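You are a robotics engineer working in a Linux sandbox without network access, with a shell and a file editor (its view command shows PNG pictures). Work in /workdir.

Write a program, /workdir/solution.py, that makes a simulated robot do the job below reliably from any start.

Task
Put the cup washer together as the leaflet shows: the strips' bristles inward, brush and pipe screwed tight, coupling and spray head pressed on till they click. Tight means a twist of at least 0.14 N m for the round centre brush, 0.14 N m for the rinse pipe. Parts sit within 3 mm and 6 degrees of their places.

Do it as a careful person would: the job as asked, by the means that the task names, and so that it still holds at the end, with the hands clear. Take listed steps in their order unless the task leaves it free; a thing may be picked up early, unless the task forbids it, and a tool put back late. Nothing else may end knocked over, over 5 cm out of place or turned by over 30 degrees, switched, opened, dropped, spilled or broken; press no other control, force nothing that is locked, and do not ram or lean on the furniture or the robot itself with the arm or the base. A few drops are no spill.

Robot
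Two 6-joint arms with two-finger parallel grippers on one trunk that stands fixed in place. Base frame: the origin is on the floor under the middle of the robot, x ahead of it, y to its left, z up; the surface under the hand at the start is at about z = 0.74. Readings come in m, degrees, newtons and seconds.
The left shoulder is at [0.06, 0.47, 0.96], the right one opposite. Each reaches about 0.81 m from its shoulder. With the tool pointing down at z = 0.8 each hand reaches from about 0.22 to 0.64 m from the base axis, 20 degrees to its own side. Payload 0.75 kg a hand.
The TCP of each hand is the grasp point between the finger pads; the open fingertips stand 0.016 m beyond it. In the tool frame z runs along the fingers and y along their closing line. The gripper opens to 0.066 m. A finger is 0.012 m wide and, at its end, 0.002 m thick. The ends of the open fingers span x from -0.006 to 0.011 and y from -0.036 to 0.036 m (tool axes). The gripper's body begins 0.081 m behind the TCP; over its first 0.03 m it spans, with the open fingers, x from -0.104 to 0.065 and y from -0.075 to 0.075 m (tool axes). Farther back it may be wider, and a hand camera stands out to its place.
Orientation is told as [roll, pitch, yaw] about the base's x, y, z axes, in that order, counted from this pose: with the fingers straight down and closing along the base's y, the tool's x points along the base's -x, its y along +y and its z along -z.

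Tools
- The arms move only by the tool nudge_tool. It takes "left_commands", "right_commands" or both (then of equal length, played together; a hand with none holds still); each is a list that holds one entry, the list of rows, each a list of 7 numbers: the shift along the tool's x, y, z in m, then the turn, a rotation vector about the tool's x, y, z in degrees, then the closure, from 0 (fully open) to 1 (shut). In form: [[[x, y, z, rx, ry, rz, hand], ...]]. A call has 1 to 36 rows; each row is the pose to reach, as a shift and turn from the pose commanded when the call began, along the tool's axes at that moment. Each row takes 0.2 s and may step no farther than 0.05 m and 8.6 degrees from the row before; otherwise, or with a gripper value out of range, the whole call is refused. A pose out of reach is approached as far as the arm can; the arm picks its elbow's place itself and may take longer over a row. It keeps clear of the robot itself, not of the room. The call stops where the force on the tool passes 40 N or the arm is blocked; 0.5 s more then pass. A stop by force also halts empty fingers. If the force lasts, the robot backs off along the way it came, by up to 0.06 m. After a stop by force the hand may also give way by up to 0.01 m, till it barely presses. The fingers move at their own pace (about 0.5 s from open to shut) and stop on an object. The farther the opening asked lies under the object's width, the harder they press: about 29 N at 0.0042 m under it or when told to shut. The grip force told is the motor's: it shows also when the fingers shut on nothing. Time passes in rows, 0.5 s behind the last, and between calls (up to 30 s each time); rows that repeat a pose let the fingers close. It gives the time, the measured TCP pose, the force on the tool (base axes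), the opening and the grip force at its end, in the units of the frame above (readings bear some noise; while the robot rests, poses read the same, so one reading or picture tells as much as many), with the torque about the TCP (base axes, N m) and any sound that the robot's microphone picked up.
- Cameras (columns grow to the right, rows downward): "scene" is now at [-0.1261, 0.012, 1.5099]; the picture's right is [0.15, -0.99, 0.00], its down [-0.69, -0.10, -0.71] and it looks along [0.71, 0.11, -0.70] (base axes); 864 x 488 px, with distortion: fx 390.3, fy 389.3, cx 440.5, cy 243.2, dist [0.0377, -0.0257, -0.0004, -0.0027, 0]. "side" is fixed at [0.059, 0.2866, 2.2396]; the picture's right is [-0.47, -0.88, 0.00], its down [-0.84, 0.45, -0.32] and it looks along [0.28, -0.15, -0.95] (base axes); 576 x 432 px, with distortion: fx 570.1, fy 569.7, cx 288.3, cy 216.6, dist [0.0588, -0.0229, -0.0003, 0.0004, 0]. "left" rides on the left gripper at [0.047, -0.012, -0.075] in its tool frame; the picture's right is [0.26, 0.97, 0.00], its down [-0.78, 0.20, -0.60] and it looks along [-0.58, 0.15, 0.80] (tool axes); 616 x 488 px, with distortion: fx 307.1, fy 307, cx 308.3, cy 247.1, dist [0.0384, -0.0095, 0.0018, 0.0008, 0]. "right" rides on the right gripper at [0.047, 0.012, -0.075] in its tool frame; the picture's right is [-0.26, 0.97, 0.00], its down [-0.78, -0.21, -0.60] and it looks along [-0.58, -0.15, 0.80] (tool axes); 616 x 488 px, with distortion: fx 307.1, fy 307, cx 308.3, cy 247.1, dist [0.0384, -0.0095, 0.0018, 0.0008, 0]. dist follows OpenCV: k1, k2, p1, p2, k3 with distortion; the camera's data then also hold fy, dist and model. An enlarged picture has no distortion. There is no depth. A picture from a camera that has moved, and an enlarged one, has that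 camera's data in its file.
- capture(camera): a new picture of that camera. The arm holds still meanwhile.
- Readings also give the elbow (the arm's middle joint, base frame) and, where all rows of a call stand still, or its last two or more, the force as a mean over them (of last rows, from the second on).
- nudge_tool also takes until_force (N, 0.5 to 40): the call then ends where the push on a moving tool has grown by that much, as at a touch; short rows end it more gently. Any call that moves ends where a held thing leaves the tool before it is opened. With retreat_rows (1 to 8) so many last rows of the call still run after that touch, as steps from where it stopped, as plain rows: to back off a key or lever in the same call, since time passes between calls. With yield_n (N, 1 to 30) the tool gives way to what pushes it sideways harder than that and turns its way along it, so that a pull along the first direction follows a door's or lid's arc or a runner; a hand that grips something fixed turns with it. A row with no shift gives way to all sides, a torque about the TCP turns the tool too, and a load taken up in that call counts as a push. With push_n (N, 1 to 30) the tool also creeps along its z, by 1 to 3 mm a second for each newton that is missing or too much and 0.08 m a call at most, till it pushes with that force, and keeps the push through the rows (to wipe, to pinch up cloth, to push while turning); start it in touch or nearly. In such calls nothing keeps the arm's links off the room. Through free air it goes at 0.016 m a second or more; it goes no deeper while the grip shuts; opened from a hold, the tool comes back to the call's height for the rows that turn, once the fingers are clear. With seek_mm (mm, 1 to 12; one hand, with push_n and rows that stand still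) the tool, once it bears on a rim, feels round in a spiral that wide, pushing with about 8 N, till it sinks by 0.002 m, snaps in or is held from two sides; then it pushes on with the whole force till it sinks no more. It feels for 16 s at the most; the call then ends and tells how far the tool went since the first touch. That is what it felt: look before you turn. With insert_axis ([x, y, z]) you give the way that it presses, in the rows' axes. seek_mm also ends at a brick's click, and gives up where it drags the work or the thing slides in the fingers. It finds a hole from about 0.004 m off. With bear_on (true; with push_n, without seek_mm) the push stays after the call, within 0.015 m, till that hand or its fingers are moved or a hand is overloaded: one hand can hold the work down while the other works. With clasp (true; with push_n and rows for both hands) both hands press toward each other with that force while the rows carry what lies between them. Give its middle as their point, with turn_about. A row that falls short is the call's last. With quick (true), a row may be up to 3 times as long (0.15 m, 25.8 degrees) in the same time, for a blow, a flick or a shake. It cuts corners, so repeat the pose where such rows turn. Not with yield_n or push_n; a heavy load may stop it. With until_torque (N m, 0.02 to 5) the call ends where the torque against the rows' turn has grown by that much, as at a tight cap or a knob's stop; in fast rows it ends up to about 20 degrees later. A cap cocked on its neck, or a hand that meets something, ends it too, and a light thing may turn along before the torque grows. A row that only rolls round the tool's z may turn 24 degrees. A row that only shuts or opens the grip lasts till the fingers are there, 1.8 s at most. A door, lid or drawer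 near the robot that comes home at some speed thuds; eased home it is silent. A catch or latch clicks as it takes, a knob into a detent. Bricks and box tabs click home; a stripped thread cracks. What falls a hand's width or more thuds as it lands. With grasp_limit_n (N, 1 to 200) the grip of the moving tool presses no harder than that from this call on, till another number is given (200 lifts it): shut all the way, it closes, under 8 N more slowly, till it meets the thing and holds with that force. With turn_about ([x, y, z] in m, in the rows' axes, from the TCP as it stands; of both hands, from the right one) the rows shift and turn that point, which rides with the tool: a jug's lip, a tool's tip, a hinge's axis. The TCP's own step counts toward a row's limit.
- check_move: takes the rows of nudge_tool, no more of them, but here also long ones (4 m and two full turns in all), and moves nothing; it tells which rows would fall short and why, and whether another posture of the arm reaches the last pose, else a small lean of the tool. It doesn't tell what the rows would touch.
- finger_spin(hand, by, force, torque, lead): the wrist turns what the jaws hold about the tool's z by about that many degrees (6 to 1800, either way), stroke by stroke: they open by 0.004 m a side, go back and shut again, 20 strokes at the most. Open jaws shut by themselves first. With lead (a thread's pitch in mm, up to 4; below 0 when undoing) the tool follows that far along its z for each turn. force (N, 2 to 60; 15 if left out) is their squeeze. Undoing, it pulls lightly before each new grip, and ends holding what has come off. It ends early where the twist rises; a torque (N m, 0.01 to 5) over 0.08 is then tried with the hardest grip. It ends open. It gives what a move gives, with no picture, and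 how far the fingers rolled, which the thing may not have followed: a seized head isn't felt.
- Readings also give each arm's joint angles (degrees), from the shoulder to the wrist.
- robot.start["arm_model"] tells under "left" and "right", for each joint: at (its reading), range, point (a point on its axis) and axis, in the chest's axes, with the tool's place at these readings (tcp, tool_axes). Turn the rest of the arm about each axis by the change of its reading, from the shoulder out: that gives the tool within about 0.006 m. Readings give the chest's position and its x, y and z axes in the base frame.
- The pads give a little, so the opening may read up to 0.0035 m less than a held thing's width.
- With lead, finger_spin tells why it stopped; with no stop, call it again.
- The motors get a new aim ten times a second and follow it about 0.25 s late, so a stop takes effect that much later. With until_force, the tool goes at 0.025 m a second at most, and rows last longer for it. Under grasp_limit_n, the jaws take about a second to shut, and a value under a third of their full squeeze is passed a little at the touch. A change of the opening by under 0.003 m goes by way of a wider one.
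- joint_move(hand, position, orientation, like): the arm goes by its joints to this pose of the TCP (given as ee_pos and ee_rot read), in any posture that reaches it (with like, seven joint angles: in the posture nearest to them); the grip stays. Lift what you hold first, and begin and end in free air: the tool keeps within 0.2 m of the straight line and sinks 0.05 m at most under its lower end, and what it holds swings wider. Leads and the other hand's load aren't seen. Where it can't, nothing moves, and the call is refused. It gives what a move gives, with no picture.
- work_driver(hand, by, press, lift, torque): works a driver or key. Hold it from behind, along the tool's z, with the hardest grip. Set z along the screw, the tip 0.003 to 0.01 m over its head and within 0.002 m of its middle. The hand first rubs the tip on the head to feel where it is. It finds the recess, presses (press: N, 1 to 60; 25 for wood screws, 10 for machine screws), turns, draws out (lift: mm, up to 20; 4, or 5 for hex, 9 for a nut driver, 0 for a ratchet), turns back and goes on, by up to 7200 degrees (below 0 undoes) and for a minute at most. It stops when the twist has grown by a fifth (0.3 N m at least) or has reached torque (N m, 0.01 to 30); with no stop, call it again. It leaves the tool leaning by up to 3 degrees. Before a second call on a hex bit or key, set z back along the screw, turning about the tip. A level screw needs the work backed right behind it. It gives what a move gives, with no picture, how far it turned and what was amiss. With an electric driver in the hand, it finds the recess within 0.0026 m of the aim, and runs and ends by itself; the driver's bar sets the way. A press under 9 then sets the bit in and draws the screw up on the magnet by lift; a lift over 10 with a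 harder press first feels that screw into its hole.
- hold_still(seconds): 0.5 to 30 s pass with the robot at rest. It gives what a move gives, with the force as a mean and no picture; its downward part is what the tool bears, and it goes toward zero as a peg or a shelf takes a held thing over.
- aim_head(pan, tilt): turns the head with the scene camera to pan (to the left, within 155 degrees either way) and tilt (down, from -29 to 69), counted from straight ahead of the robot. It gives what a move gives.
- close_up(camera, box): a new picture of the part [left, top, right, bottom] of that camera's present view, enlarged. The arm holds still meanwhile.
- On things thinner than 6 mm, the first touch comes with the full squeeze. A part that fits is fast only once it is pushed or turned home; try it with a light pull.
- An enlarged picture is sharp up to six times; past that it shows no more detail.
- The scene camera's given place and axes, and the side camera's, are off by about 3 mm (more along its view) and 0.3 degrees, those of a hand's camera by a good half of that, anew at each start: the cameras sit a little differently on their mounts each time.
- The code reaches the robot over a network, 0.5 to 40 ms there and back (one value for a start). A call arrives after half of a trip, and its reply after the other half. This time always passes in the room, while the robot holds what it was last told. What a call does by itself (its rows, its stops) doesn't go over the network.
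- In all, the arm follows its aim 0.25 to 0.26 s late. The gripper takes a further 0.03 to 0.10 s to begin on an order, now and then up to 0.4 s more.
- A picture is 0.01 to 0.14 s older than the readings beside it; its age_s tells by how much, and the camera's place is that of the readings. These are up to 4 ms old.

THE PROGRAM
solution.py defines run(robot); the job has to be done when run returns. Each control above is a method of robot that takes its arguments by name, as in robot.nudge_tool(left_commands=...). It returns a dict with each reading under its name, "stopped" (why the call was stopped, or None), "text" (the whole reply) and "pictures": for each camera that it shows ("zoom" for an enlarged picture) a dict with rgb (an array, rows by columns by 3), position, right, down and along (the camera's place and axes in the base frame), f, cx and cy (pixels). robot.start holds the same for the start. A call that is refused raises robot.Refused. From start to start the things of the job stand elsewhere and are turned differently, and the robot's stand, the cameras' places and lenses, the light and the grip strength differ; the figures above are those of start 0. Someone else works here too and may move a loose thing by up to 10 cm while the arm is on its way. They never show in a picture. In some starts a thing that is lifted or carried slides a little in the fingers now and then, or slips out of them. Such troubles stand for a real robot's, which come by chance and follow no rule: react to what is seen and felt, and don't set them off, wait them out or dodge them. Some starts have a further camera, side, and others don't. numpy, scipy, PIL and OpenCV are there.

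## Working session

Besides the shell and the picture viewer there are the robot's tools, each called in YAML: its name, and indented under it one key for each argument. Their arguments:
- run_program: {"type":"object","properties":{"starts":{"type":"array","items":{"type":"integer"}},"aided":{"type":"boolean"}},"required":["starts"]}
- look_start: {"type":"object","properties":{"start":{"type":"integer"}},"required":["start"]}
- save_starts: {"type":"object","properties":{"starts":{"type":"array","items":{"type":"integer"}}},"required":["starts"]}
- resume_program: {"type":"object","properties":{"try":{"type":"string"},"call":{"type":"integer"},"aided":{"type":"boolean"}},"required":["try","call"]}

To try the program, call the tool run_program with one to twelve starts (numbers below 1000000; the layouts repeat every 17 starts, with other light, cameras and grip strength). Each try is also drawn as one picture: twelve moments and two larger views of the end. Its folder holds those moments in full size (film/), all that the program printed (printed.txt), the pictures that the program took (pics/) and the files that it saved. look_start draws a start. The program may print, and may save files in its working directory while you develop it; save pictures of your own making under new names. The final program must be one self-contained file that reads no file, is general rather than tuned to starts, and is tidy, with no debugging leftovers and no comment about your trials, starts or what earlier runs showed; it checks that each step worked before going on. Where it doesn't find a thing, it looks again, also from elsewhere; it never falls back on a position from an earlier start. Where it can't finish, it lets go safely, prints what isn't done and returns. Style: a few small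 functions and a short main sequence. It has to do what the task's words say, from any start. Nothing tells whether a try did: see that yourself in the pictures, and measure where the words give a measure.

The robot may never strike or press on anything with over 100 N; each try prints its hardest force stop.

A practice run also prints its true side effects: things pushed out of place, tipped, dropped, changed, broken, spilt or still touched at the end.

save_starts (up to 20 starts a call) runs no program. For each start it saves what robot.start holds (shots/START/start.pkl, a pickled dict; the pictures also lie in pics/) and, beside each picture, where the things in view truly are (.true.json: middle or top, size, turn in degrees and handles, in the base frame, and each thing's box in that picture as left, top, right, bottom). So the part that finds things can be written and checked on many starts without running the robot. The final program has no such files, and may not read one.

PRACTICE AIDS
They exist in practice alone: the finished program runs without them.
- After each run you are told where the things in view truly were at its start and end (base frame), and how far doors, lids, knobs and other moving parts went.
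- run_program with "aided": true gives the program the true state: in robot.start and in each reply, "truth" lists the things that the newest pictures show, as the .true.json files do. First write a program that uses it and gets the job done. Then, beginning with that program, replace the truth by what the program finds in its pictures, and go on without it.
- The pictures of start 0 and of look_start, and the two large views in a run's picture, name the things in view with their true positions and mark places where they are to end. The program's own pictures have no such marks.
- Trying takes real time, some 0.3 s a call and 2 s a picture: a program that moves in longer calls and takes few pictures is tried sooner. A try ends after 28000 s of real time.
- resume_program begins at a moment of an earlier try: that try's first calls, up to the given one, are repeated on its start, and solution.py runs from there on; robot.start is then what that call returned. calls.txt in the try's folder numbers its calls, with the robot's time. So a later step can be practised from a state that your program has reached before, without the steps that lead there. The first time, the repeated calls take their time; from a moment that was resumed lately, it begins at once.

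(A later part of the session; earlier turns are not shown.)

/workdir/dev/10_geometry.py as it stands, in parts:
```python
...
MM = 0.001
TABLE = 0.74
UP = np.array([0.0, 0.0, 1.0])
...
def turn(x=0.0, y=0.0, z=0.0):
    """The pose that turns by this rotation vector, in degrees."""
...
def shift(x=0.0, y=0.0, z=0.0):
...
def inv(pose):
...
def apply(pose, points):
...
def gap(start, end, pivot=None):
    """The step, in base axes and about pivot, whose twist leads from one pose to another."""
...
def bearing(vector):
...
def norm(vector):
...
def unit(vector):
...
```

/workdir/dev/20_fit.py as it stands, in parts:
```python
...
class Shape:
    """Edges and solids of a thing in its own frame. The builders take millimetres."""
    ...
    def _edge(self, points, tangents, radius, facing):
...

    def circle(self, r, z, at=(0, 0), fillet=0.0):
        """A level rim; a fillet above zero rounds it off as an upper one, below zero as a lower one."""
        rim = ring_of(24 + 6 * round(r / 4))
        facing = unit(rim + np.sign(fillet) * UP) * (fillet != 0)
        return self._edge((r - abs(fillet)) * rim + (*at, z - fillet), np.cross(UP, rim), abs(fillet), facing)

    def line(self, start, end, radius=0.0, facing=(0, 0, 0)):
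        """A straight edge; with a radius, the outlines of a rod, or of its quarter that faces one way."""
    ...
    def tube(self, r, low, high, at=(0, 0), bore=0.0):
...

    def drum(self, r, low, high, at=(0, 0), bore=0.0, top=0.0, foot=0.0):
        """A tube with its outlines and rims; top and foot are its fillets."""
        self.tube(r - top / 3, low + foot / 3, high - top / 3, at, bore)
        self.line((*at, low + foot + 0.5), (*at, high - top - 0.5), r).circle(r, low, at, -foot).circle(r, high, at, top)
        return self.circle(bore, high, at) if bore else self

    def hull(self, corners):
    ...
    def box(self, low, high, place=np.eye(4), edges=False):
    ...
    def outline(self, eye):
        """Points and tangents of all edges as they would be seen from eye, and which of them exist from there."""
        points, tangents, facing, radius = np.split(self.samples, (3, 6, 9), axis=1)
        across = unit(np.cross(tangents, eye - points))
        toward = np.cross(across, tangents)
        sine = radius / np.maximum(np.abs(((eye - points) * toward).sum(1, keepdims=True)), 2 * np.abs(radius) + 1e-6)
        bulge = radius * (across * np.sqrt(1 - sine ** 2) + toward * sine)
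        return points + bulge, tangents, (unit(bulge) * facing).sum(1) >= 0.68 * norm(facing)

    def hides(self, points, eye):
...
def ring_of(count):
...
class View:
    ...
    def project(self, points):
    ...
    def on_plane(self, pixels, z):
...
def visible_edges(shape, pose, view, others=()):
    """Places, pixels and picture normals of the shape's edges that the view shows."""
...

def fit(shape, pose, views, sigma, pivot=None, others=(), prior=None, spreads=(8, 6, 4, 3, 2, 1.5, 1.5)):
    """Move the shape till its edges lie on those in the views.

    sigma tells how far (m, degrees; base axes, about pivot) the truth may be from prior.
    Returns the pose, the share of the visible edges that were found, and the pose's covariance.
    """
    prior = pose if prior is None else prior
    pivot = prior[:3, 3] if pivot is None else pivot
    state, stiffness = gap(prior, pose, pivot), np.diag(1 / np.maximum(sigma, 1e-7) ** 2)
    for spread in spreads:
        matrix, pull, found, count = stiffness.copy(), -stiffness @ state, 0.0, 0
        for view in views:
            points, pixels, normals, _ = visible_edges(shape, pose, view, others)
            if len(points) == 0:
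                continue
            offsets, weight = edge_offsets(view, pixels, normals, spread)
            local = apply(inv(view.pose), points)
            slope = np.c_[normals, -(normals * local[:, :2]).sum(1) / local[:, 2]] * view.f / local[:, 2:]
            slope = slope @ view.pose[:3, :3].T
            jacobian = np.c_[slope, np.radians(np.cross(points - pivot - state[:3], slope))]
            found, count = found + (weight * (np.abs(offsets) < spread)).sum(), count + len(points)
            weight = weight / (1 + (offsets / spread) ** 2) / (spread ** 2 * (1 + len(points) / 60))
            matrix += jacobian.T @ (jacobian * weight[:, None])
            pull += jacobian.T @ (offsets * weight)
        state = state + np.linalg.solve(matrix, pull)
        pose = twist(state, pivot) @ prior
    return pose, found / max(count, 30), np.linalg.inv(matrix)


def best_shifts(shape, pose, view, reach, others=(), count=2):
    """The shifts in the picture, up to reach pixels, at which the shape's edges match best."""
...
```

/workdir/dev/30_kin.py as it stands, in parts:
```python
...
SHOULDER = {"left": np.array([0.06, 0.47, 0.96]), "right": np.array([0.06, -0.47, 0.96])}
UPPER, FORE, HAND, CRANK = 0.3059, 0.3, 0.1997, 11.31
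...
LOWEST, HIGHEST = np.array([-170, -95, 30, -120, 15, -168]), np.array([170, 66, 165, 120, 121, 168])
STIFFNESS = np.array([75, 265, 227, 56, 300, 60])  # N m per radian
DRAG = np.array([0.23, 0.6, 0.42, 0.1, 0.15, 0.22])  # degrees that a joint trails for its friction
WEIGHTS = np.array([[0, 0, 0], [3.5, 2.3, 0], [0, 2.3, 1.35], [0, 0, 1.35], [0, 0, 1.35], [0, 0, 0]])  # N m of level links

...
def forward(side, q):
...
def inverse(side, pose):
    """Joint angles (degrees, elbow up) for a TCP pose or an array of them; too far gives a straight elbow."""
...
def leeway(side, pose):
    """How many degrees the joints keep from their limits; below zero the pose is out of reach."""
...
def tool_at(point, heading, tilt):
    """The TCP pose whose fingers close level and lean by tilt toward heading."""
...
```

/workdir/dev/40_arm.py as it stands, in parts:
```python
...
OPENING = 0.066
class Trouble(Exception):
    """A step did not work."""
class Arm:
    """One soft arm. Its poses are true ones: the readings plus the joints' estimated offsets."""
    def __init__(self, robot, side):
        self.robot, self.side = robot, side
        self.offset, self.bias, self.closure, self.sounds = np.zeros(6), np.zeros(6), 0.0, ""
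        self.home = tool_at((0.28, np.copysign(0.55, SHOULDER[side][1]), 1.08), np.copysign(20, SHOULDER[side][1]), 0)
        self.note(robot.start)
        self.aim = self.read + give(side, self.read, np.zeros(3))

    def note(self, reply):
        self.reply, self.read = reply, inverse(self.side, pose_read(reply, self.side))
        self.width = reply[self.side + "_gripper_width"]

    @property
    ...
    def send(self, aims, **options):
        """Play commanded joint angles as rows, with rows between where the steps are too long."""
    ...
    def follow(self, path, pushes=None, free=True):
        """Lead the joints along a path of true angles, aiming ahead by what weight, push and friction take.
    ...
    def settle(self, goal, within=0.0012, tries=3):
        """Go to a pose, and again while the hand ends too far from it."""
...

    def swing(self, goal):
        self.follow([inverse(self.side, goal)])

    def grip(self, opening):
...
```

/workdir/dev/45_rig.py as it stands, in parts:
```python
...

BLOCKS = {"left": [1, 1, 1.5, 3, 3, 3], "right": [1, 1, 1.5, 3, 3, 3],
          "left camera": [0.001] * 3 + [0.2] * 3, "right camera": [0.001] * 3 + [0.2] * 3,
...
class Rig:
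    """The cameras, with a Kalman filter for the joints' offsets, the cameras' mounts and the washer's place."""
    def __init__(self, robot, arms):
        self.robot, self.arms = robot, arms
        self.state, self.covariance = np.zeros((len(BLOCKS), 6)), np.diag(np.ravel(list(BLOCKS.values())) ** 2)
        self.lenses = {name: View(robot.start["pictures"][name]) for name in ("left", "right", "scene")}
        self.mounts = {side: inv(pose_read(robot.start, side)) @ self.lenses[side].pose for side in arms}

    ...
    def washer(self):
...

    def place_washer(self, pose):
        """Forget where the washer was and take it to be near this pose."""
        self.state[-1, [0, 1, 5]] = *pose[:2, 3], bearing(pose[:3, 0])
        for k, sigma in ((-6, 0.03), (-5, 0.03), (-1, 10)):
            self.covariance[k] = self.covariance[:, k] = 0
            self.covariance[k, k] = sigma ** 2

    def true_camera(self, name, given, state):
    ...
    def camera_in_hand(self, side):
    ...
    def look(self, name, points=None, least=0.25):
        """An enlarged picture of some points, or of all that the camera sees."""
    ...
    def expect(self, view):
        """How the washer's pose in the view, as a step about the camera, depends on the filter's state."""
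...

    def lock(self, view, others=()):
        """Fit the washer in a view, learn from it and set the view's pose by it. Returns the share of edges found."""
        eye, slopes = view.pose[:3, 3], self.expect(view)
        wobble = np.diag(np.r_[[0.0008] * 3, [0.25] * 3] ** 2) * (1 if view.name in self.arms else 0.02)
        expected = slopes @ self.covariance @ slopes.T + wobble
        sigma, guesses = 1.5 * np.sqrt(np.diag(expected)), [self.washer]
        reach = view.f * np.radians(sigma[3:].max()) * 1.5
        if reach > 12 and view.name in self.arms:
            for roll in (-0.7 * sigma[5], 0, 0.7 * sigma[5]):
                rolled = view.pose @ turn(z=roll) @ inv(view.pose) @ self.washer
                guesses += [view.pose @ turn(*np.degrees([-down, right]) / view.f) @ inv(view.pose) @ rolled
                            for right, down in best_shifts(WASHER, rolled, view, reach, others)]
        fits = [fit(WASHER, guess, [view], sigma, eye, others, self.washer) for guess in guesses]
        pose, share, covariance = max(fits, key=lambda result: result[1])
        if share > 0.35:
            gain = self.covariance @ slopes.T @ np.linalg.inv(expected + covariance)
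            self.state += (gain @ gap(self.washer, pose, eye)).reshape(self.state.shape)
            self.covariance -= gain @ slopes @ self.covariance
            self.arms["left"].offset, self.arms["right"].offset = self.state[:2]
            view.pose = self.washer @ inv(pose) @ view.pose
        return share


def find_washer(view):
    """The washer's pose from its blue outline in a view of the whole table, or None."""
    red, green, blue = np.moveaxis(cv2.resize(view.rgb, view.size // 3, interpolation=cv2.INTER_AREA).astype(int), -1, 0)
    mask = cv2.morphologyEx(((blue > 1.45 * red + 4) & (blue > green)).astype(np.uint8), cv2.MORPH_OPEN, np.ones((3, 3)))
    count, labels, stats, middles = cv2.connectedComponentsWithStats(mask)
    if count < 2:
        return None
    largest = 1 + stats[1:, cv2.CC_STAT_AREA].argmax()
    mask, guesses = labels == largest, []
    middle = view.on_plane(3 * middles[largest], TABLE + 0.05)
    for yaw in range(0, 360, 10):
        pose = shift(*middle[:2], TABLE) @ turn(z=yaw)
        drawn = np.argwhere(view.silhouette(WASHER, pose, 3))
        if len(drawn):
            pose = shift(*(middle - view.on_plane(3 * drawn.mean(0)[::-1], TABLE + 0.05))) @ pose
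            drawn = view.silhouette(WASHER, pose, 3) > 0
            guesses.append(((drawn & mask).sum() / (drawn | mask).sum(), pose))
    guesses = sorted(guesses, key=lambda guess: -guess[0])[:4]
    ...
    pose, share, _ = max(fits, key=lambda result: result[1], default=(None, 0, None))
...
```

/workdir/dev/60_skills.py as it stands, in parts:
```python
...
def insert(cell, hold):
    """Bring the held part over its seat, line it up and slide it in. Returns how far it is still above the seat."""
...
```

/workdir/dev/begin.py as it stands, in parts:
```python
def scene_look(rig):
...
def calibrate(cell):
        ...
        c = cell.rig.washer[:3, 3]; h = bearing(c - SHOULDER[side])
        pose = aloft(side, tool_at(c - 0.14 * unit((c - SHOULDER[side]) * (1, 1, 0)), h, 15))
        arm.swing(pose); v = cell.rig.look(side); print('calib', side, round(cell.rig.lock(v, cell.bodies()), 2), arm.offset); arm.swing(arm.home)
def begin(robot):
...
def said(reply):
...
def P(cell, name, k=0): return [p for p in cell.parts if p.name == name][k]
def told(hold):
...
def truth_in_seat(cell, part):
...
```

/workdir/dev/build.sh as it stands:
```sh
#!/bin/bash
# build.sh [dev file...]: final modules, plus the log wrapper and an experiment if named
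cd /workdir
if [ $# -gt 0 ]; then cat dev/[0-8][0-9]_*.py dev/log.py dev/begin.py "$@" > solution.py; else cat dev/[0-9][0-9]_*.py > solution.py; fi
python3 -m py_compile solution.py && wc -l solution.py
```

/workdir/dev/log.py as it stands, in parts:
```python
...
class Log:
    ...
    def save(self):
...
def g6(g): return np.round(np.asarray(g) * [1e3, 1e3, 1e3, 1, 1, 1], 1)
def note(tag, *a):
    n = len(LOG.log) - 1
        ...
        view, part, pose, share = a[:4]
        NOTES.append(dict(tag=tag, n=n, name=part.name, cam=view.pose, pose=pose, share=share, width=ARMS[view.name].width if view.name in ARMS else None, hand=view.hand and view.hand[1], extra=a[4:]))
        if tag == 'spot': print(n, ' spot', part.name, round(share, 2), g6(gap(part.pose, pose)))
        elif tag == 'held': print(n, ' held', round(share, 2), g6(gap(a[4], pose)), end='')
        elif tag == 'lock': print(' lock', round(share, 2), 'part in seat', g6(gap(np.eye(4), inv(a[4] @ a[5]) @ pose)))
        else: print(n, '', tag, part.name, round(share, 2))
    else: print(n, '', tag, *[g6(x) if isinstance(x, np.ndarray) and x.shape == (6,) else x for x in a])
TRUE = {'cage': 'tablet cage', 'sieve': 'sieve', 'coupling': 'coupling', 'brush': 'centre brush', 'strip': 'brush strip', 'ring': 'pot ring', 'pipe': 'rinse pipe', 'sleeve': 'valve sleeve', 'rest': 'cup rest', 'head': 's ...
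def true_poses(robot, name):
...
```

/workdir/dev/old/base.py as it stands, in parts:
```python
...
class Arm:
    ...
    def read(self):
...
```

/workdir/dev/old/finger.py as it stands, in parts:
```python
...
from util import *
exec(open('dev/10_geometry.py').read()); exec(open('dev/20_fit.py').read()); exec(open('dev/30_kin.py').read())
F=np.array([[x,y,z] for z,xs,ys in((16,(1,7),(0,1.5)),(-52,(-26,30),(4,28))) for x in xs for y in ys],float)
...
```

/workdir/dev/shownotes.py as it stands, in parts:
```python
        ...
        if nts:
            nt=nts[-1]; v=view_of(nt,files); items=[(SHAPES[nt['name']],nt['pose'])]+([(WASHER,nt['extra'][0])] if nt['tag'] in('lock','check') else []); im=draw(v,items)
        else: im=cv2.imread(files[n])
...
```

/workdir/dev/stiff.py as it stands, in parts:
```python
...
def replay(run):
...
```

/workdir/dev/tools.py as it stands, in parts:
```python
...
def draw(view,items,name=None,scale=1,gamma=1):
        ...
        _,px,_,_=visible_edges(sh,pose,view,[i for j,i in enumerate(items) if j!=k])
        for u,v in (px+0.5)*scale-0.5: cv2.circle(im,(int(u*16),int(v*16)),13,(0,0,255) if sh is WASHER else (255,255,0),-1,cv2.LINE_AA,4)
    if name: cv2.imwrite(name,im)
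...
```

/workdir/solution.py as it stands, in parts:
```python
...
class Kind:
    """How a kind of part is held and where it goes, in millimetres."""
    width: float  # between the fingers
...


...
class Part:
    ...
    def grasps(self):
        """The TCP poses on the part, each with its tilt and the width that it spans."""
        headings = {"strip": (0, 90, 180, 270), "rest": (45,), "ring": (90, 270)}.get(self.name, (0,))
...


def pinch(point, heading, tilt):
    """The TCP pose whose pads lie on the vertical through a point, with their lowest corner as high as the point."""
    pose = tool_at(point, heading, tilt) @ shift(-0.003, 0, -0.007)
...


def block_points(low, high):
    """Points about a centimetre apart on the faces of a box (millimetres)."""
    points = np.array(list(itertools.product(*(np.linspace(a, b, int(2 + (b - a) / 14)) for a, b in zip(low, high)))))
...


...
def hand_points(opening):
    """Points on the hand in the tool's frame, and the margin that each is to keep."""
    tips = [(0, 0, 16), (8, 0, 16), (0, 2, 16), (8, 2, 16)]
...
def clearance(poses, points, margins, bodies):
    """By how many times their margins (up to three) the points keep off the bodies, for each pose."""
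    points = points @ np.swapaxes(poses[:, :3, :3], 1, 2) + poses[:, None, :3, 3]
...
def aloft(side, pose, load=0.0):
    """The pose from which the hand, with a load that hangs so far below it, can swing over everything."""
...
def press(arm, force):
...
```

```bash
cd /workdir; python3 - <<'E'
import sys; sys.path.insert(0,'dev')
from stiff import *
for run in sorted(glob.glob('runs/01[0-3]*')):
    print(run)
    for dq,tau,lev,q,F in replay(run):
        if norm(np.array(F))>7: print(' F',np.array(F),'dq-sag',(np.degrees(dq)+np.degrees((lev*WEIGHTS).sum(1)/STIFFNESS)).round(1),'pred',np.degrees(tau/STIFFNESS).round(1))
E
```

```text
runs/010_start10
 F [14.9  3.   2.1] dq-sag [-4.1  0.1  1.6  0.2  1.  -0.3] pred [-4.6  0.7  1.2 -0.1  0.6  0.1]
 F [ 6.3 10.2  3.6] dq-sag [-5.5  0.2  0.4 -1.   1.2  1. ] pred [-5.4  0.5  0.4 -0.7  0.4  0.2]
 F [ 4.9 12.1 -0.3] dq-sag [-2.3  0.1  0.5 -1.2  1.6 -0. ] pred [-2.3  0.4  1.  -1.   0.4 -0. ]
 F [ 7.1 -0.6  0.1] dq-sag [ 2.7  0.  -0.   0.6  0.8  0.3] pred [2.6 0.1 0.4 0.9 0.2 0.1]
 F [-5.7  4.3  0.1] dq-sag [-2.9 -0.1 -0.3 -1.1 -0.   0.3] pred [-3.2 -0.1 -0.2 -0.9 -0.1  0. ]
runs/010_start6
 F [13.8 -7.4  0.3] dq-sag [-2.2  0.2  1.6 -1.4  0.4 -0.6] pred [-2.2  0.5  1.2 -1.6  0.2 -0.2]
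 F [-6.6 -2.3 -4.6] dq-sag [-1.7 -0.2 -1.2 -0.4 -0.3  0.1] pred [-1.5 -0.8 -0.9 -0.4 -0.3  0.3]
runs/011_start1
 F [-4.5 -5.3  5.6] dq-sag [ 0.2  0.1  0.4 -0.5 -0.8 -0.6] pred [ 0.1  0.4 -0.2  0.2 -0.3 -0.1]
 F [-4.4 -4.5  6.3] dq-sag [ 0.1  0.4  0.2 -0.2 -0.7  0.3] pred [ 0.2  0.4 -0.2  0.1 -0.2 -0. ]
 F [-5.3 -5.2  5.6] dq-sag [ 0.1  0.2  0.3 -0.  -0.8  0.3] pred [ 0.6  0.4 -0.2  0.2 -0.2 -0. ]
 F [-6.  -3.   5.3] dq-sag [ 0.   0.3  0.1 -0.2 -0.5  0.3] pred [-0.3  0.4 -0.2 -0.1 -0.2 -0. ]
runs/012_start9
 F [-6.3  6.7 -0.2] dq-sag [ 0.2  0.1 -0.2 -0.2 -0.7  0.2] pred [ 0.2 -0.3 -0.6  0.2 -0.3  0. ]
 F [-5.3  4.6  2.5] dq-sag [ 0.3  0.1 -0.1 -0.3 -0.9  0.3] pred [ 0.5  0.1 -0.2  0.2 -0.2 -0.1]
runs/013_start1
 F [-2.9 -2.9  5.9] dq-sag [-0.2  0.3  0.3 -0.  -0.7  0. ] pred [ 0.2  0.6  0.2  0.1 -0.1 -0. ]
 F [-1.5 -0.6  9.3] dq-sag [ 0.3  0.8  0.5 -1.8 -0.6 -0.2] pred [-0.2  1.   0.5 -1.2 -0.1 -0.1]
 F [-3.5 -2.5  5.8] dq-sag [ 0.   0.1 -0.2 -0.2 -0.6 -0. ] pred [-0.1  0.6  0.1 -0.1 -0.2 -0. ]
 F [-7.8 -6.  12.1] dq-sag [ 0.   0.8  0.6 -0.3 -1.7  0. ] pred [-0.2  1.2  0.2 -0.2 -0.4 -0. ]
runs/013_start9
 F [-5.3  5.8 -0.3] dq-sag [ 0.   0.5 -0.5 -0.2 -0.   0.2] pred [ 0.1 -0.3 -0.5  0.1 -0.3 -0.1]
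 F [-4.2  4.3  3.8] dq-sag [ 0.1  0.4 -0.4 -0.3 -0.1  0.2] pred [ 0.2  0.3  0.   0.  -0.2 -0. ]
 F [-6.   6.9  2.9] dq-sag [ 0.1  0.4 -0.1 -0.3 -0.4  0.2] pred [ 0.   0.1 -0.3  0.1 -0.3 -0. ]
 F [-6.6  7.3  0.8] dq-sag [ 0.   0.3  0.2 -0.1 -0.6 -0.1] pred [ 0.1 -0.2 -0.5  0.1 -0.3  0. ]
 F [-2.   3.6  6.8] dq-sag [ 0.   0.8  0.7 -0.   0.   0. ] pred [-0.5  0.9  0.4 -0.2 -0.   0. ]
```

```bash
cd /workdir; python3 - <<'E'
import re
def sub(path, old, new, count=1):
    s=open(path).read(); assert old in s, (path, old); open(path,'w').write(s.replace(old,new,count))
f='dev/20_fit.py'
sub(f,'''    def circle(self, r, z, at=(0, 0), fillet=0.0):
        """A level rim; a fillet above zero rounds it off as an upper one, below zero as a lower one."""
        rim = ring_of(24 + 6 * round(r / 4))
        facing = unit(rim + np.sign(fillet) * UP) * (fillet != 0)
        return self._edge((r - abs(fillet)) * rim + (*at, z - fillet), np.cross(UP, rim), abs(fillet), facing)
''','''    def circle(self, r, z, at=(0, 0), cut=0.0, rounded=False):
        """A level rim with a chamfer or a rounding: cut is above zero for an upper rim, below zero for a lower one."""
        rim = ring_of(24 + 6 * round(r / 4))
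        along, facing = np.cross(UP, rim), unit(rim + np.sign(cut) * UP)
        if rounded:
            return self._edge((r - abs(cut)) * rim + (*at, z - cut), along, abs(cut), facing)
        self._edge(r * rim + (*at, z - cut), along, 0, facing * (cut > 0))
        return self._edge((r - abs(cut)) * rim + (*at, z), along, 0, facing * (cut < 0)) if cut else self
''')
sub(f,'''    def drum(self, r, low, high, at=(0, 0), bore=0.0, top=0.0, foot=0.0):
        """A tube with its outlines and rims; top and foot are its fillets."""
        self.tube(r - top / 3, low + foot / 3, high - top / 3, at, bore)
        self.line((*at, low + foot + 0.5), (*at, high - top - 0.5), r).circle(r, low, at, -foot).circle(r, high, at, top)
''','''    def drum(self, r, low, high, at=(0, 0), bore=0.0, top=0.0, foot=0.0, rounded=False):
        """A tube with its outlines and rims; top and foot are the cuts of its rims."""
        self.tube(r - top / 3, low + foot / 3, high - top / 3, at, bore)
        self.line((*at, low + foot + 0.5), (*at, high - top - 0.5), r)
        self.circle(r, low, at, -foot).circle(r, high, at, top, rounded)
''')
sub(f,'''        return points + bulge, tangents, (unit(bulge) * facing).sum(1) >= 0.68 * norm(facing)
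''','''        shown = np.where(radius == 0, unit(eye - points), unit(bulge) - 0.68 * facing)
        return points + bulge, tangents, (shown * facing).sum(1) >= 0
''')
sub(f,'''def fit(shape, pose, views, sigma, pivot=None, others=(), prior=None, spreads=(8, 6, 4, 3, 2, 1.5, 1.5)):
    """Move the shape till its edges lie on those in the views.

    sigma tells how far (m, degrees; base axes, about pivot) the truth may be from prior.
''','''def fit(shape, pose, views, sigma, pivot=None, others=(), prior=None, axes=np.eye(3), spreads=(8, 6, 4, 3, 2, 1.5, 1.5)):
    """Move the shape till its edges lie on those in the views.

    sigma tells how far (m, degrees; along and about the axes, through pivot) the truth may be from prior.
''')
sub(f,'''    state, stiffness = gap(prior, pose, pivot), np.diag(1 / np.maximum(sigma, 1e-7) ** 2)
''','''    state, basis = gap(prior, pose, pivot), np.kron(np.eye(2), axes)
    stiffness = basis / np.maximum(sigma, 1e-6) ** 2 @ basis.T
''')
sub('dev/30_kin.py','56, 300, 60])','56, 100, 60])')
sub('dev/30_kin.py','[0, 0, 1.35], [0, 0, 1.35], [0, 0, 0]])','[0, 0, 0.42], [0, 0, 0.47], [0, 0, 0]])')
E
grep -n WEIGHTS dev/30_kin.py
cat > dev/25_shapes.py <<'E'
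# ---------------------------------------------------------------- the washer, its parts and the hand

POT, CAGE, SIEVE, STUD, NIPPLE = (-68, 0), (26, -54), (118, -52), (72, 0), (120, 54)


def washer_shape():
    shape = Shape().box((-146.8, -78.8, 7), (146.8, 78.8, 30.8))
    corners = np.array([(-144.5, -76.5, 0), (144.5, -76.5, 0), (144.5, 76.5, 0), (-144.5, 76.5, 0)])
    for (z, sign), k in itertools.product(((9.5, -1), (28.5, 1)), range(4)):
        shape.line(corners[k - 1] + z * UP, corners[k] + z * UP, 3.5, unit(corners[k - 1] + corners[k]) + sign * UP)
    shape.drum(64.3, 32, 154, POT, 60.2).circle(11, 39.5, POT)
    shape.drum(16, 32, 46, CAGE, 13.4).drum(19, 32, 40.8, SIEVE, 16.5)
    shape.drum(13, 32, 44, STUD).drum(4.7, 44, 58, STUD, top=1.2)
    shape.drum(13, 32, 38, NIPPLE).drum(7.5, 38, 56, NIPPLE, top=1.3)
    for k, side in itertools.product(range(4), (1, -1)):
        rib = [(56, 13.2), (48.5, 13.2), (48.5, 9.5), (46.5, 9.5), (46.5, 16), (56, 16)]
        rib = apply(shift(*POT, 152) @ turn(z=45 + 90 * k), [(x, side * y, 0) for x, y in rib])
        for a in (0, 3, 4):
            shape.line(rib[a], rib[a + 1])
    return shape


def pipe_on(shape, at=(0, 0), z=0):
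    return shape.drum(13, z, z + 20, at).drum(7, z + 20, z + 125, at, top=1.3)


def rest_shape():
    shape = Shape().drum(12.8, 0, 18, bore=8.2, top=0.5)
    for k in range(4):
        shape.box((12, -3.7, 0), (45.2, 3.7, 6), turn(z=90 * k), edges=True)
    return shape


def hand_shape(opening):
    """The fingers, in the tool's frame."""
    shape = Shape()
    for side in (1, -1):
        shape.hull([(x, side * (y + opening / 2 / MM), z) for z, xs, ys in
                    ((17, (0, 8), (0, 2)), (-52, (-28, 29), (3, 28)), (-81, (-20, 20), (3, 28))) for x in xs for y in ys])
    return shape


WASHER, WASHER_WITH_PIPE = washer_shape(), pipe_on(washer_shape(), STUD, 46)
TABLE_TOP = Shape().box((-2000, -2000, -50), (2000, 2000, 0)), shift(z=TABLE)
BODY_BOXES = (((-30, -75, -108), (30, 75, -81)), ((30, -22, -100), (66, 22, -72)),
              ((-104, -24, -150), (-55, 24, -100)), ((-30, -32, -235), (30, 32, -120)))
SHAPES = {
    "cage": Shape().drum(12, 0, 38, top=0.6, foot=1.3).circle(10.3, 38),
    "sieve": Shape().drum(15, 0, 5, foot=1).drum(6, 5, 28, top=1.4),
    "coupling": Shape().drum(14, 0, 21, foot=0.7).drum(11, 21, 31.4).drum(5.9, 33.4, 56, bore=3.9),
    "brush": Shape().tube(26, 12, 112).drum(12.8, 123, 151),
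    "strip": Shape().box((-3, -12, 0), (3, 12, 140), edges=True).box((3, -12, 20), (19, 12, 114)),
    "ring": Shape().drum(68.5, 0, 34, bore=47.5, top=4, foot=0.5, rounded=True),
    "pipe": pipe_on(Shape()),
    "sleeve": Shape().drum(12, 0, 26, bore=7.4),
    "rest": rest_shape(),
    "head": Shape().drum(12, 0, 22, top=6, foot=0.5, rounded=True),
}


E
python3 - <<'E'
def sub(path, old, new, count=1):
    s=open(path).read(); assert old in s, (path, old); open(path,'w').write(s.replace(old,new,count))
f='/workdir/dev/45_rig.py'
sub(f,'''        self.mounts = {side''','''        self.shape = WASHER
        self.mounts = {side''')
sub(f,'''    def place_washer(self, pose):
        """Forget where the washer was and take it to be near this pose."""
        self.state[-1, [0, 1, 5]] = *pose[:2, 3], bearing(pose[:3, 0])
        for k, sigma in ((-6, 0.03), (-5, 0.03), (-1, 10)):
            self.covariance[k] = self.covariance[:, k] = 0
            self.covariance[k, k] = sigma ** 2
''','''    def doubt(self, distance):
        """Allow for the washer to have slid by about this much."""
        self.covariance[-6:, -6:] += np.diag([distance, distance, 0, 0, 0, 300 * distance]) ** 2

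    def place_washer(self, pose):
        self.state[-1, [0, 1, 5]] = *pose[:2, 3], bearing(pose[:3, 0])
        self.doubt(0.01)
''')
s=open(f).read()
a=s.index('    def lock(self'); b=s.index('def find_washer')
s=s[:a]+'''    def lock(self, view, others=()):
        """Fit the washer in a view, learn from it and set the view's pose by it. Returns the share of edges found."""
        eye, slopes = view.pose[:3, 3], self.expect(view)
        wobble = np.diag(np.r_[[0.0008] * 3, [0.25] * 3] ** 2) * (1 if view.name in self.arms else 0.02)
        expected = slopes @ self.covariance @ slopes.T + wobble
        sigma = 1.5 * np.sqrt(np.diag(expected))
        pose, share, covariance = fit(self.shape, self.washer, [view], sigma, eye, others)
        for roll in (0, -0.7 * sigma[5], 0.7 * sigma[5]) if share < 0.7 else ():
            rolled = view.pose @ turn(z=roll) @ inv(view.pose) @ self.washer
            for right, down in best_shifts(self.shape, rolled, view, 30 + view.f * np.radians(sigma[3:].max()), others):
                guess = view.pose @ turn(*np.degrees([-down, right]) / view.f) @ inv(view.pose) @ rolled
                other = fit(self.shape, guess, [view], sigma, eye, others, self.washer)
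                pose, share, covariance = other if other[1] > share else (pose, share, covariance)
        if share > LOCKED:
            gain = self.covariance @ slopes.T @ np.linalg.inv(expected + covariance)
            self.state += (gain @ gap(self.washer, pose, eye)).reshape(self.state.shape)
            self.covariance -= gain @ slopes @ self.covariance
            self.arms["left"].offset, self.arms["right"].offset = self.state[:2]
            view.pose = self.washer @ inv(pose) @ view.pose
        return share


'''+s[b:]
s=s.replace('''BLOCKS = {''','''LOCKED = 0.45
BLOCKS = {''')
open(f,'w').write(s)
E
cat > dev/50_plan.py <<'E'
# ---------------------------------------------------------------- choosing grasps

ALOFT = TABLE + 0.23
REACH = 0.596


@dataclass
class Kind:
    """How a kind of part is held and where it goes, in millimetres."""
    width: float  # between the fingers
    tips: float  # height of the fingertips on the part
    seat: tuple  # its foot in the washer's frame, when it is set down
    mouth: float  # how far above that it begins to slide in
    home: float = 0  # how much deeper it is pressed or screwed
    folds: int = 24  # how often it looks the same in one turn
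    pull: float = 0  # how far it must be drawn out of its stand
    shaft: float = 0  # how far it must come straight down before its mouth


KINDS = {
    "cage": Kind(24, 19, (*CAGE, 34), 12),
    "sieve": Kind(12, 11.5, (*SIEVE, 34), 7),
    "coupling": Kind(28, 4, (*NIPPLE, 41), 15, home=3),
    "brush": Kind(26, 128, (*POT, 46), 9, home=6, pull=16, shaft=100),
    "strip": Kind(24, 123, (*POT, 34), 118, folds=1, pull=20),
    "ring": Kind(21, 12, (*POT, 146), 28),
    "pipe": Kind(14, 85, (*STUD, 52), 6, home=6, pull=16),
    "sleeve": Kind(24, 6, (*STUD, 66), 105),
    "rest": Kind(26, 3.5, (*STUD, 92), 79, folds=4),
    "head": Kind(24, 3.5, (*STUD, 160), 11, home=3),
}


class Part:
    def __init__(self, name, channel=0):
        self.name, self.kind, self.shape = name, KINDS[name], SHAPES[name]
        self.seat = shift(*MM * np.array(self.kind.seat))
        if name == "strip":
            self.seat = self.seat @ turn(z=45 + 90 * channel) @ shift(x=0.052) @ turn(z=180)
        self.pose, self.placed = None, False
        self.spins = np.array([turn(z=360 * k / self.kind.folds) for k in range(self.kind.folds)])

    def grasps(self):
        """The TCP poses on the part, each with its tilt and the width that it spans."""
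        headings = {"strip": (0, 90, 180, 270), "rest": (45,), "ring": (90, 270)}.get(self.name, (0,))
        at = (0.058 if self.name == "ring" else 0, 0, self.kind.tips * MM)
        for heading, tilt in itertools.product(headings, range(-50, 61, 10)):
            width = 6 if self.name == "strip" and heading % 180 else self.kind.width
            yield pinch(at, heading, tilt), tilt, width * MM


def pinch(point, heading, tilt):
    """The TCP pose whose pads lie on the vertical through a point, with their lowest corner as high as the point."""
    pose = tool_at(point, heading, tilt) @ shift(-0.003, 0, -0.007)
    return shift(z=point[2] - apply(pose, [(0, 0, 0.016), (0.008, 0, 0.016)])[:, 2].min()) @ pose


def block_points(low, high):
    """Points about a centimetre apart on the faces of a box (millimetres)."""
    points = np.array(list(itertools.product(*(np.linspace(a, b, int(2 + (b - a) / 14)) for a, b in zip(low, high)))))
    return points[((points == low) | (points == high)).any(1)]


BODY = MM * np.vstack([block_points(*corners) for corners in BODY_BOXES])


def hand_points(opening):
    """Points on the hand in the tool's frame, and the margin that each is to keep."""
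    tips = [(0, 0, 16), (8, 0, 16), (0, 2, 16), (8, 2, 16)]
    finger = np.linspace(tips, [(-28, 3, -52), (29, 3, -52), (-28, 28, -52), (29, 28, -52)], 10).reshape(-1, 3) * MM
    points = np.vstack([finger + (0, opening / 2, 0), finger * (1, -1, 1) - (0, opening / 2, 0), BODY])
    return points, np.interp(points[:, 2], (-0.08, 0.016), (0.008, 0.0018))


def clearance(poses, points, margins, bodies):
    """By how many times their margins (up to three) the points keep off the bodies, for each pose."""
    points = points @ np.swapaxes(poses[:, :3, :3], 1, 2) + poses[:, None, :3, 3]
    nearest = np.full(points.shape[:2], 1.0)
    for shape, pose in bodies:
        cloud = apply(pose, np.vstack(shape.clouds))
        close = ((points > cloud.min(0) - 0.025) & (points < cloud.max(0) + 0.025)).all(-1)
        if close.any():
            nearest[close] = np.minimum(nearest[close], shape.distance(apply(inv(pose), points[close])))
    return np.minimum(nearest / margins, 3).min(1)


def raised(side, poses, height):
    """The poses so much higher, and drawn toward the shoulder as far as the arm's length demands."""
    poses = shift(z=height) @ poses
    wrist = poses[..., :3, 3] - HAND * poses[..., :3, 2] - SHOULDER[side]
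    share = np.sqrt(REACH ** 2 - wrist[..., 2:] ** 2) / norm(wrist[..., :2])[..., None]
    poses[..., :2, 3] -= wrist[..., :2] * (1 - np.minimum(share, 1))
    return poses


def heights(pose, load):
    """The steps of height from a pose to where the hand, with a load that hangs so far below it, clears everything."""
    climb = max(ALOFT + load - pose[2, 3], 0.02)
    return np.linspace(0, climb, int(climb / 0.025) + 2)


def comfort(side, poses, straight, opening, bodies, load=0.0):
    """How good it is to come down to each pose, straight for the last stretch; -inf where it can't be done."""
    slack = np.minimum(leeway(side, poses), leeway(side, shift(z=straight) @ poses))
    room, able = np.full(len(poses), 3.0), slack > 0
    for height in heights(poses[0], load):
        if able.any():
            above = raised(side, poses[able], height)
            room[able] = np.minimum(room[able], clearance(above, *hand_points(opening), bodies)) * (leeway(side, above) > 0)
            able &= room > 1
    return np.where(able, np.minimum(slack, 15) / 5 + room - np.abs(inverse(side, poses)[:, 3]) / 60, -np.inf)


E
cat > dev/60_skills.py <<'E'
# ---------------------------------------------------------------- picking and placing

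GAPE = 0.016


class Cell:
    """The robot and all that is known of the things on the table."""

    def __init__(self, robot):
        self.robot = robot
        self.arms = {side: Arm(robot, side) for side in SHOULDER}
        self.rig = Rig(robot, self.arms)
        self.parts = [Part(name, k) for name in KINDS for k in range(4 if name == "strip" else 1)]
        self.stands = []

    def other(self, arm):
        return next(other for other in self.arms.values() if other is not arm)

    def bodies(self, but=None):
        """The parts and stands as (shape, pose) pairs."""
        poses = [self.rig.washer @ part.seat if part.placed else part.pose for part in self.parts]
        return [(part.shape, pose) for part, pose in zip(self.parts, poses) if part is not but and pose is not None] + self.stands

    def obstacles(self, but=None):
        return [TABLE_TOP, (WASHER, self.rig.washer), *self.bodies(but)]


@dataclass
class Hold:
    """A part in a hand: grasp is the TCP's pose on the part, spin the part's turn in its seat."""
    arm: Arm
    part: Part
    grasp: np.ndarray
    width: float
    spin: np.ndarray

    @property
    def pose(self):
        return self.arm.pose @ inv(self.grasp)

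    def bodies(self):
        """The part and the hand around it, as they hide things from other cameras."""
        hand = hand_shape(self.arm.width)
        for corners in BODY_BOXES:
            hand.box(*corners)
        return [(self.part.shape, self.pose), (hand, self.arm.pose)]


def choose_hold(cell, part, goal, depth, sides=tuple(SHOULDER)):
    """The best way for one hand to take the part and bring it down on goal, and the part's pose to match; or None."""
    options, obstacles = [], cell.obstacles(part)
    for side, (grasp, tilt, width) in itertools.product(sides, part.grasps()):
        pick = comfort(side, part.pose @ part.spins @ grasp, part.kind.pull * MM + 0.02, width + GAPE, obstacles, grasp[2, 3])
        if pick.max() > -np.inf:
            place = comfort(side, goal @ part.spins @ grasp, depth + 0.015, width + GAPE / 2, obstacles, grasp[2, 3])
            hold = Hold(cell.arms[side], part, grasp, width, part.spins[place.argmax()])
            options.append((pick.max() + place.max() - abs(tilt - 10) / 12, hold, part.pose @ part.spins[pick.argmax()]))
    score, hold, pose = max(options, key=lambda option: option[0], default=(-np.inf, None, None))
    if score == -np.inf:
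        return None
    part.pose = pose
    return hold


def rise(arm, load=0.0):
    arm.follow([inverse(arm.side, raised(arm.side, arm.pose, height)) for height in heights(arm.pose, load)[1:]])


def swing(arm, goal):
    """The joint angles that lead to a pose, on a way that sinks no lower than its ends."""
    floor, end = min(arm.pose[2, 3], goal[2, 3]), inverse(arm.side, goal)
    start = arm.read + arm.offset
    poses = [forward(arm.side, q) for q in np.linspace(start, end, int(np.abs(end - start).max() / 15) + 2)[1:]]
    return [inverse(arm.side, raised(arm.side, pose, max(floor - pose[2, 3], 0))) for pose in poses]


def come_over(arm, goal, load=0.0):
    """Swing over a pose and come down to it."""
    top, *descent = [raised(arm.side, goal, height) for height in heights(goal, load)[::-1]]
    arm.follow(swing(arm, top) + [inverse(arm.side, pose) for pose in descent])


def park(arm):
    if arm.pose[2, 3] < ALOFT - 0.005:
        rise(arm)
    arm.follow(swing(arm, arm.home))


def around(shape, pose, margin):
    cloud = apply(pose, np.vstack(shape.clouds))
    return np.vstack([cloud + margin * step for step in ring_of(4)])


def spot(cell, hold, reach):
    """Find the loose part anew with the hand's camera, up to reach from where it was thought to be."""
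    part, arm = hold.part, hold.arm
    view = cell.rig.look(arm.side, around(part.shape, part.pose, reach + 0.01), least=0.5)
    others, middle = cell.obstacles(part)[1:], apply(part.pose, (0, 0, part.kind.tips * MM))
    pixels = view.f * reach / norm(middle - view.pose[:3, 3])
    guesses = [shift(*view.on_plane(view.project(middle) + step, middle[2]) - middle) @ part.pose
               for step in best_shifts(part.shape, part.pose, view, pixels, others)]
    lean = 1.5 if part.kind.pull else 0.2
    sigma = np.array([reach, reach, 0.002, lean, lean, 4 * (part.kind.folds < 24)])
    fits = [fit(part.shape, guess, [view], sigma, middle, others, part.pose) for guess in guesses + [part.pose]]
    pose, share, _ = max(fits, key=lambda result: result[1])
    note("spot", view, part, pose, share)
    if share < 0.3:
        raise Trouble(f"the {part.name} is not where it was seen")
    part.pose = pose


def take(cell, hold):
    arm, part = hold.arm, hold.part
    arm.closure = 1 - (hold.width + GAPE) / OPENING
    top = np.vstack(part.shape.clouds)[:, 2].max() - part.kind.tips * MM
    come_over(arm, raised(arm.side, part.pose @ hold.grasp, top + 0.02))
    spot(cell, hold, 0.012)
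    arm.settle(shift(z=top + 0.002) @ part.pose @ hold.grasp, 0.002)
    spot(cell, hold, 0.004)
    arm.settle(part.pose @ hold.grasp, 0.0016)
    hold.grasp = inv(part.pose) @ arm.pose
    arm.grip(0)
    note("width", arm.width, hold.width)
    if abs(arm.width + 0.0015 - hold.width) > 0.004:
        raise Trouble(f"the fingers missed the {part.name}")


def pick(cell, hold):
    arm, part = hold.arm, hold.part
    take(cell, hold)
    arm.line(shift(z=part.kind.pull * MM + 0.015) @ arm.pose, 0.008)
    part.pose = None
    rise(arm, hold.grasp[2, 3])


def watch(cell, hold):
    """Bring the other hand to where its camera sees the held part and its seat from the side."""
    arm, rig, foot = cell.other(hold.arm), cell.rig, hold.pose[:3, 3]
    lens, (held, hand), options = rig.lenses[arm.side], hold.bodies(), []
    sightline = bearing(foot - (hold.arm.pose @ rig.mounts[hold.arm.side])[:3, 3])
    for aside, distance, tilt in itertools.product(range(-45, 46, 15), (0.28, 0.36), (10, 25, 40)):
        heading = bearing(foot - SHOULDER[arm.side]) + aside
        pose = tool_at((*foot[:2], ALOFT + 0.03), heading, 0) @ shift(x=distance) @ turn(y=-tilt)
        apart = norm(apply(hold.arm.pose, np.outer((0, -0.1, -0.2), UP))[:, None] - apply(pose, np.outer((0, -0.1), UP))).min()
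        if leeway(arm.side, pose) > 3 and apart > 0.24 and pose[0, 3] > 0.16:
            lens.pose = pose @ rig.mounts[arm.side]
            part_edges = visible_edges(*held, lens, [hand, (rig.shape, rig.washer), *cell.bodies()])[0]
            seat_edges = visible_edges(rig.shape, rig.washer, lens, [held, hand, *cell.bodies()])[0]
            seen = np.sqrt(len(part_edges) * (norm(seat_edges - foot) < 0.05).sum())
            options.append((seen * abs(np.sin(np.radians(heading - sightline))) * (1 + tilt / 200) / distance ** 0.5, pose))
    if options:
        arm.closure = 0
        arm.follow(swing(arm, max(options, key=lambda option: option[0])[1]))


def sight(cell, hold):
    """Measure the held part against the washer, with the cameras of both hands. Returns its pose."""
    arm, part, rig = hold.arm, hold.part, cell.rig
    near = rig.look(arm.side, np.vstack([around(part.shape, shift(z=z) @ hold.pose, 0.04) for z in (0, -0.03)]), least=0.6)
    hand = near.pose @ inv(rig.camera_in_hand(arm.side))
    spin = 2 * (part.kind.folds < 24)
    prior = hand @ inv(hold.grasp)
    pose, share, _ = fit(part.shape, hand @ inv(hold.grasp), [near], np.array([0.002, 0.002, 0.001, 1.5, 1.5, spin]), hand[:3, 3])
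    note("held", near, part, pose, share, prior)
    if share < 0.25:
        raise Trouble(f"the {part.name} is not seen in the fingers")
    hold.grasp, in_camera = inv(pose) @ hand, inv(near.pose) @ pose
    share = rig.lock(near, [(part.shape, pose), *cell.bodies()])
    note("lock", near, part, near.pose @ in_camera, share, rig.washer, part.seat)
    on_washer, camera = inv(rig.washer) @ near.pose @ in_camera, inv(rig.washer) @ near.pose
    far = rig.look(cell.other(arm).side, around(part.shape, hold.pose, 0.05), least=0.25)
    held, fingers = hold.bodies()
    share = rig.lock(far, [held, fingers, *cell.bodies()])
    note("far", far, part, rig.washer @ on_washer, share, rig.washer, part.seat, fingers[1], arm.width)
    pose, camera = rig.washer @ on_washer, rig.washer @ camera
    if share > LOCKED:
        ray = unit(pose[:3, 3] - camera[:3, 3])
        axes = np.c_[unit(np.cross(ray, UP)), unit(np.cross(ray, np.cross(ray, UP))), ray]
        better, share, _ = fit(part.shape, pose, [far], np.array([0.0003, 0.0005, 0.003, 1.5, 0.3, 0.3]),
                               others=[fingers, (rig.shape, rig.washer), *cell.bodies()], axes=axes)
        note("both", far, part, better, share, rig.washer, part.seat, fingers[1], arm.width, pose)
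        pose = better if share > 0.35 else pose
    return pose


def line_up(cell, hold, height):
    """Hover with the part so high over its seat. Returns the hand's pose that would seat it."""
    for _ in range(3):
        pose = sight(cell, hold)
        seated = cell.rig.washer @ hold.part.seat @ hold.spin @ inv(pose) @ hold.arm.pose
        error = gap(pose, shift(z=height) @ cell.rig.washer @ hold.part.seat @ hold.spin)
        hold.arm.settle(shift(z=height) @ seated, 0.0009, 4)
        if norm(error[:3]) < 0.004 and norm(error[3:]) < 1.5:
            break
    return seated


def enter(hold, seated):
    """Lower the part gently into the mouth of its seat. Tells whether it went in."""
    arm, mouth = hold.arm, hold.part.kind.mouth * MM
    arm.line(shift(z=mouth - 0.0055) @ seated, 0.002, free=False)
    note("entered", gap(shift(z=mouth) @ seated, arm.pose), arm.force)
    if arm.pose[2, 3] - seated[2, 3] > mouth - 0.004:
        arm.press(5)
        note("nudged", gap(shift(z=mouth) @ seated, arm.pose), arm.force)
    return arm.pose[2, 3] - seated[2, 3] < mouth - 0.004


def insert(cell, hold):
    """Bring the held part over its seat, line it up and slide it in. Returns the hand's pose that seats it."""
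    arm, part = hold.arm, hold.part
    mouth, shaft = part.kind.mouth * MM, part.kind.shaft * MM
    come_over(arm, shift(z=mouth + shaft + 0.012) @ cell.rig.washer @ part.seat @ hold.spin @ hold.grasp, hold.grasp[2, 3])
    watch(cell, hold)
    if shaft:
        line_up(cell, hold, mouth + shaft + 0.012)
        arm.line(shift(z=-shaft) @ arm.pose)
    for miss in (0 * UP, 0 * UP, *0.0014 * ring_of(5)[[0, 2, 4, 1, 3]], *0.0026 * ring_of(7)):
        seated = shift(*miss) @ line_up(cell, hold, mouth + 0.003)
        if miss.any():
            arm.settle(shift(z=mouth + 0.003) @ seated, 0.0009)
        if enter(hold, seated):
            break
        arm.line(shift(z=mouth + 0.003) @ seated, free=False)
    else:
        raise Trouble(f"the {part.name} does not go in")
    seated = shift(*(arm.pose - seated)[:2, 3]) @ seated
    arm.line(shift(z=-0.002) @ seated, 0.006, free=False)
    note("down", gap(seated, arm.pose), arm.force)
    return seated


def release(hold):
    hold.arm.press(0)
    hold.arm.grip(hold.width + GAPE / 2)


E
python3 - <<'E'
def sub(path, old, new, count=1):
    s=open(path).read(); assert old in s, (path, old); open(path,'w').write(s.replace(old,new,count))
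f='/workdir/dev/40_arm.py'
sub(f,'''        self.width = reply[self.side + "_gripper_width"]
''','''        self.width, self.force = reply[self.side + "_gripper_width"], np.array(reply[self.side + "_contact_force"])
        self.clicked = self.clicked or "click" in reply["text"]
''')
sub(f,'''self.closure, self.sounds = np.zeros(6), np.zeros(6), 0.0, ""''','''self.closure, self.clicked = np.zeros(6), np.zeros(6), 0.0, False''')
sub(f,'''    def swing(self, goal):
        self.follow([inverse(self.side, goal)])
''','''    def press(self, force, aside=(0, 0)):
        """Push down with this force from where the hand stands."""
        self.follow([self.read + self.offset] * 2, np.tile((*aside, -force), (2, 1)), free=False)
''')
sub('/workdir/dev/begin.py','''        pose = aloft(side, tool_at(c - 0.14 * unit((c - SHOULDER[side]) * (1, 1, 0)), h, 15))
        arm.swing(pose);''','''        pose = raised(side, tool_at(c - 0.14 * unit((c - SHOULDER[side]) * (1, 1, 0)), h, 15), 0.23)
        arm.follow(swing(arm, pose));''')
sub('/workdir/dev/begin.py','arm.swing(arm.home)','park(arm)')
f='/workdir/dev/log.py'
sub(f,'''        elif tag == 'lock': print(' lock', round(share, 2), 'part in seat', g6(gap(np.eye(4), inv(a[4] @ a[5]) @ pose)))
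''','''        elif tag == 'lock': print(' lock', round(share, 2), end='')
        elif tag == 'far': print(' far', round(share, 2), end='' if share > LOCKED else '\\n')
        elif tag == 'both': print(' both', round(share, 2), g6(gap(a[8], pose))[:5], 'in seat', np.round(1e3 * (inv(a[4] @ a[5]) @ pose)[:3, 3], 1), np.degrees((inv(a[4] @ a[5]) @ pose)[:2, 2]).round(1))
''')
sub(f,"name=part.name, cam=view.pose,","name=part.name, pipe=CELL.rig.shape is not WASHER, cam=view.pose,")
E
cat > dev/e8.py <<'E'
def click_home(cell, hold, seated):
    arm = hold.arm; arm.clicked = False
    for attempt in range(2):
        aside = np.zeros(2)
        for f in (8, 14, 20, 26, 32):
            arm.press(f, aside); aside = aside + 0.6 * arm.force[:2]; note('pressed', f, gap(seated, arm.pose), arm.force, said(arm.reply))
            if arm.clicked: return
        release(hold); truth_in_seat(cell, hold.part); arm.settle(seated); arm.grip(0)
def screw(cell, part):
    part.placed = False; part.pose = cell.rig.washer @ part.seat
    grasp = pinch((0, 0, part.kind.tips * MM), 0, 0) @ shift(x=0.003)
    arm = max(cell.arms.values(), key=lambda a: leeway(a.side, shift(z=0.03) @ part.pose @ part.spins @ grasp).max())
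    q = inverse(arm.side, part.pose @ grasp); start = forward(arm.side, np.r_[q[:5], -150])
    part.pose = start @ inv(grasp)
    hold = Hold(arm, part, grasp, part.kind.width * MM, np.eye(4)); print('screw', arm.side, q)
    take(cell, hold); q = arm.read + arm.offset; p0 = arm.pose
    for k in range(6):
        a0 = arm.read[5]
        arm.send([arm.aim + (0, 0, 0, 0, 0, 150 - arm.aim[5])], until_torque=0.15)
        note('stroke', round(arm.read[5] - a0), gap(p0, arm.pose), arm.width, arm.force, arm.reply[arm.side + '_moment'], said(arm.reply)); truth_in_seat(cell, part)
        if arm.reply['stopped']:
            for step in (2, 2, 2, 4, 8, 16):
                arm.send([arm.aim + (0, 0, 0, 0, 0, step)] * 3); note('more', round(arm.read[5] - a0, 1), arm.width, arm.force, arm.reply[arm.side + '_moment'], said(arm.reply))
            truth_in_seat(cell, part); break
        arm.grip(hold.width + 0.008); arm.follow([q]); arm.settle(shift(z=-0.002 * (k + 1)) @ p0, 0.0015); arm.grip(0)
    release(hold); part.placed = True; part.seat = shift(z=-part.kind.home * MM) @ part.seat; park(arm)
    if part.name == 'pipe': cell.rig.shape = WASHER_WITH_PIPE
def do(cell, part):
    hold = choose_hold(cell, part, cell.rig.washer @ part.seat, (part.kind.mouth + part.kind.shaft) * MM)
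    if hold is None: print(part.name, 'no hold'); return
    told(hold); arm = hold.arm
    try:
        pick(cell, hold); seated = insert(cell, hold)
        if part.name in ('coupling', 'head'): click_home(cell, hold, seated)
        sight(cell, hold); part.placed = True
    except Trouble as e: print('TROUBLE', e)
    release(hold); park(cell.other(arm)); park(arm)
    truth_in_seat(cell, part)
    if part.name in ('brush', 'pipe') and part.placed: screw(cell, part)
    cell.rig.doubt(0.001); scene_look(cell.rig)
def run(robot):
    robot = Log(robot)
    try:
        cell = begin(robot)
        for name in ('coupling', 'brush') if cell.rig.washer[1, 3] > 0 else ('pipe', 'sleeve', 'rest', 'head'): do(cell, P(cell, name))
    finally:
        robot.save()
E
python3 - <<'E'
def sub(path, old, new, count=1):
    s=open(path).read(); assert old in s, (path, old); open(path,'w').write(s.replace(old,new,count))
sub('/workdir/dev/shownotes.py',"items=[(SHAPES[nt['name']],nt['pose'])]+([(WASHER,nt['extra'][0])] if nt['tag'] in('lock','check') else []); im=draw(v,items)","items=[(SHAPES[nt['name']],nt['pose'])]+([(WASHER_WITH_PIPE if nt.get('pipe') else WASHER,nt['extra'][0])] if nt['tag'] in('lock','far','both') else [])+([(hand_shape(nt['extra'][3]),nt['extra'][2])] if nt['tag'] in('far','both') else []); im=draw(v,items)")
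sub('/workdir/dev/tools.py',"sh is WASHER","sh in (WASHER,WASHER_WITH_PIPE)")
E
dev/build.sh dev/e8.py
```

```text
9:WEIGHTS = np.array([[0, 0, 0], [3.5, 2.3, 0], [0, 2.3, 1.35], [0, 0, 0.42], [0, 0, 0.47], [0, 0, 0]])  # N m of level links
48:    torques = np.cross(axes, tcp[:3, 3] - np.array(frames)[:, :3, 3]) @ push - (levers * WEIGHTS).sum(1)
1100 solution.py
```

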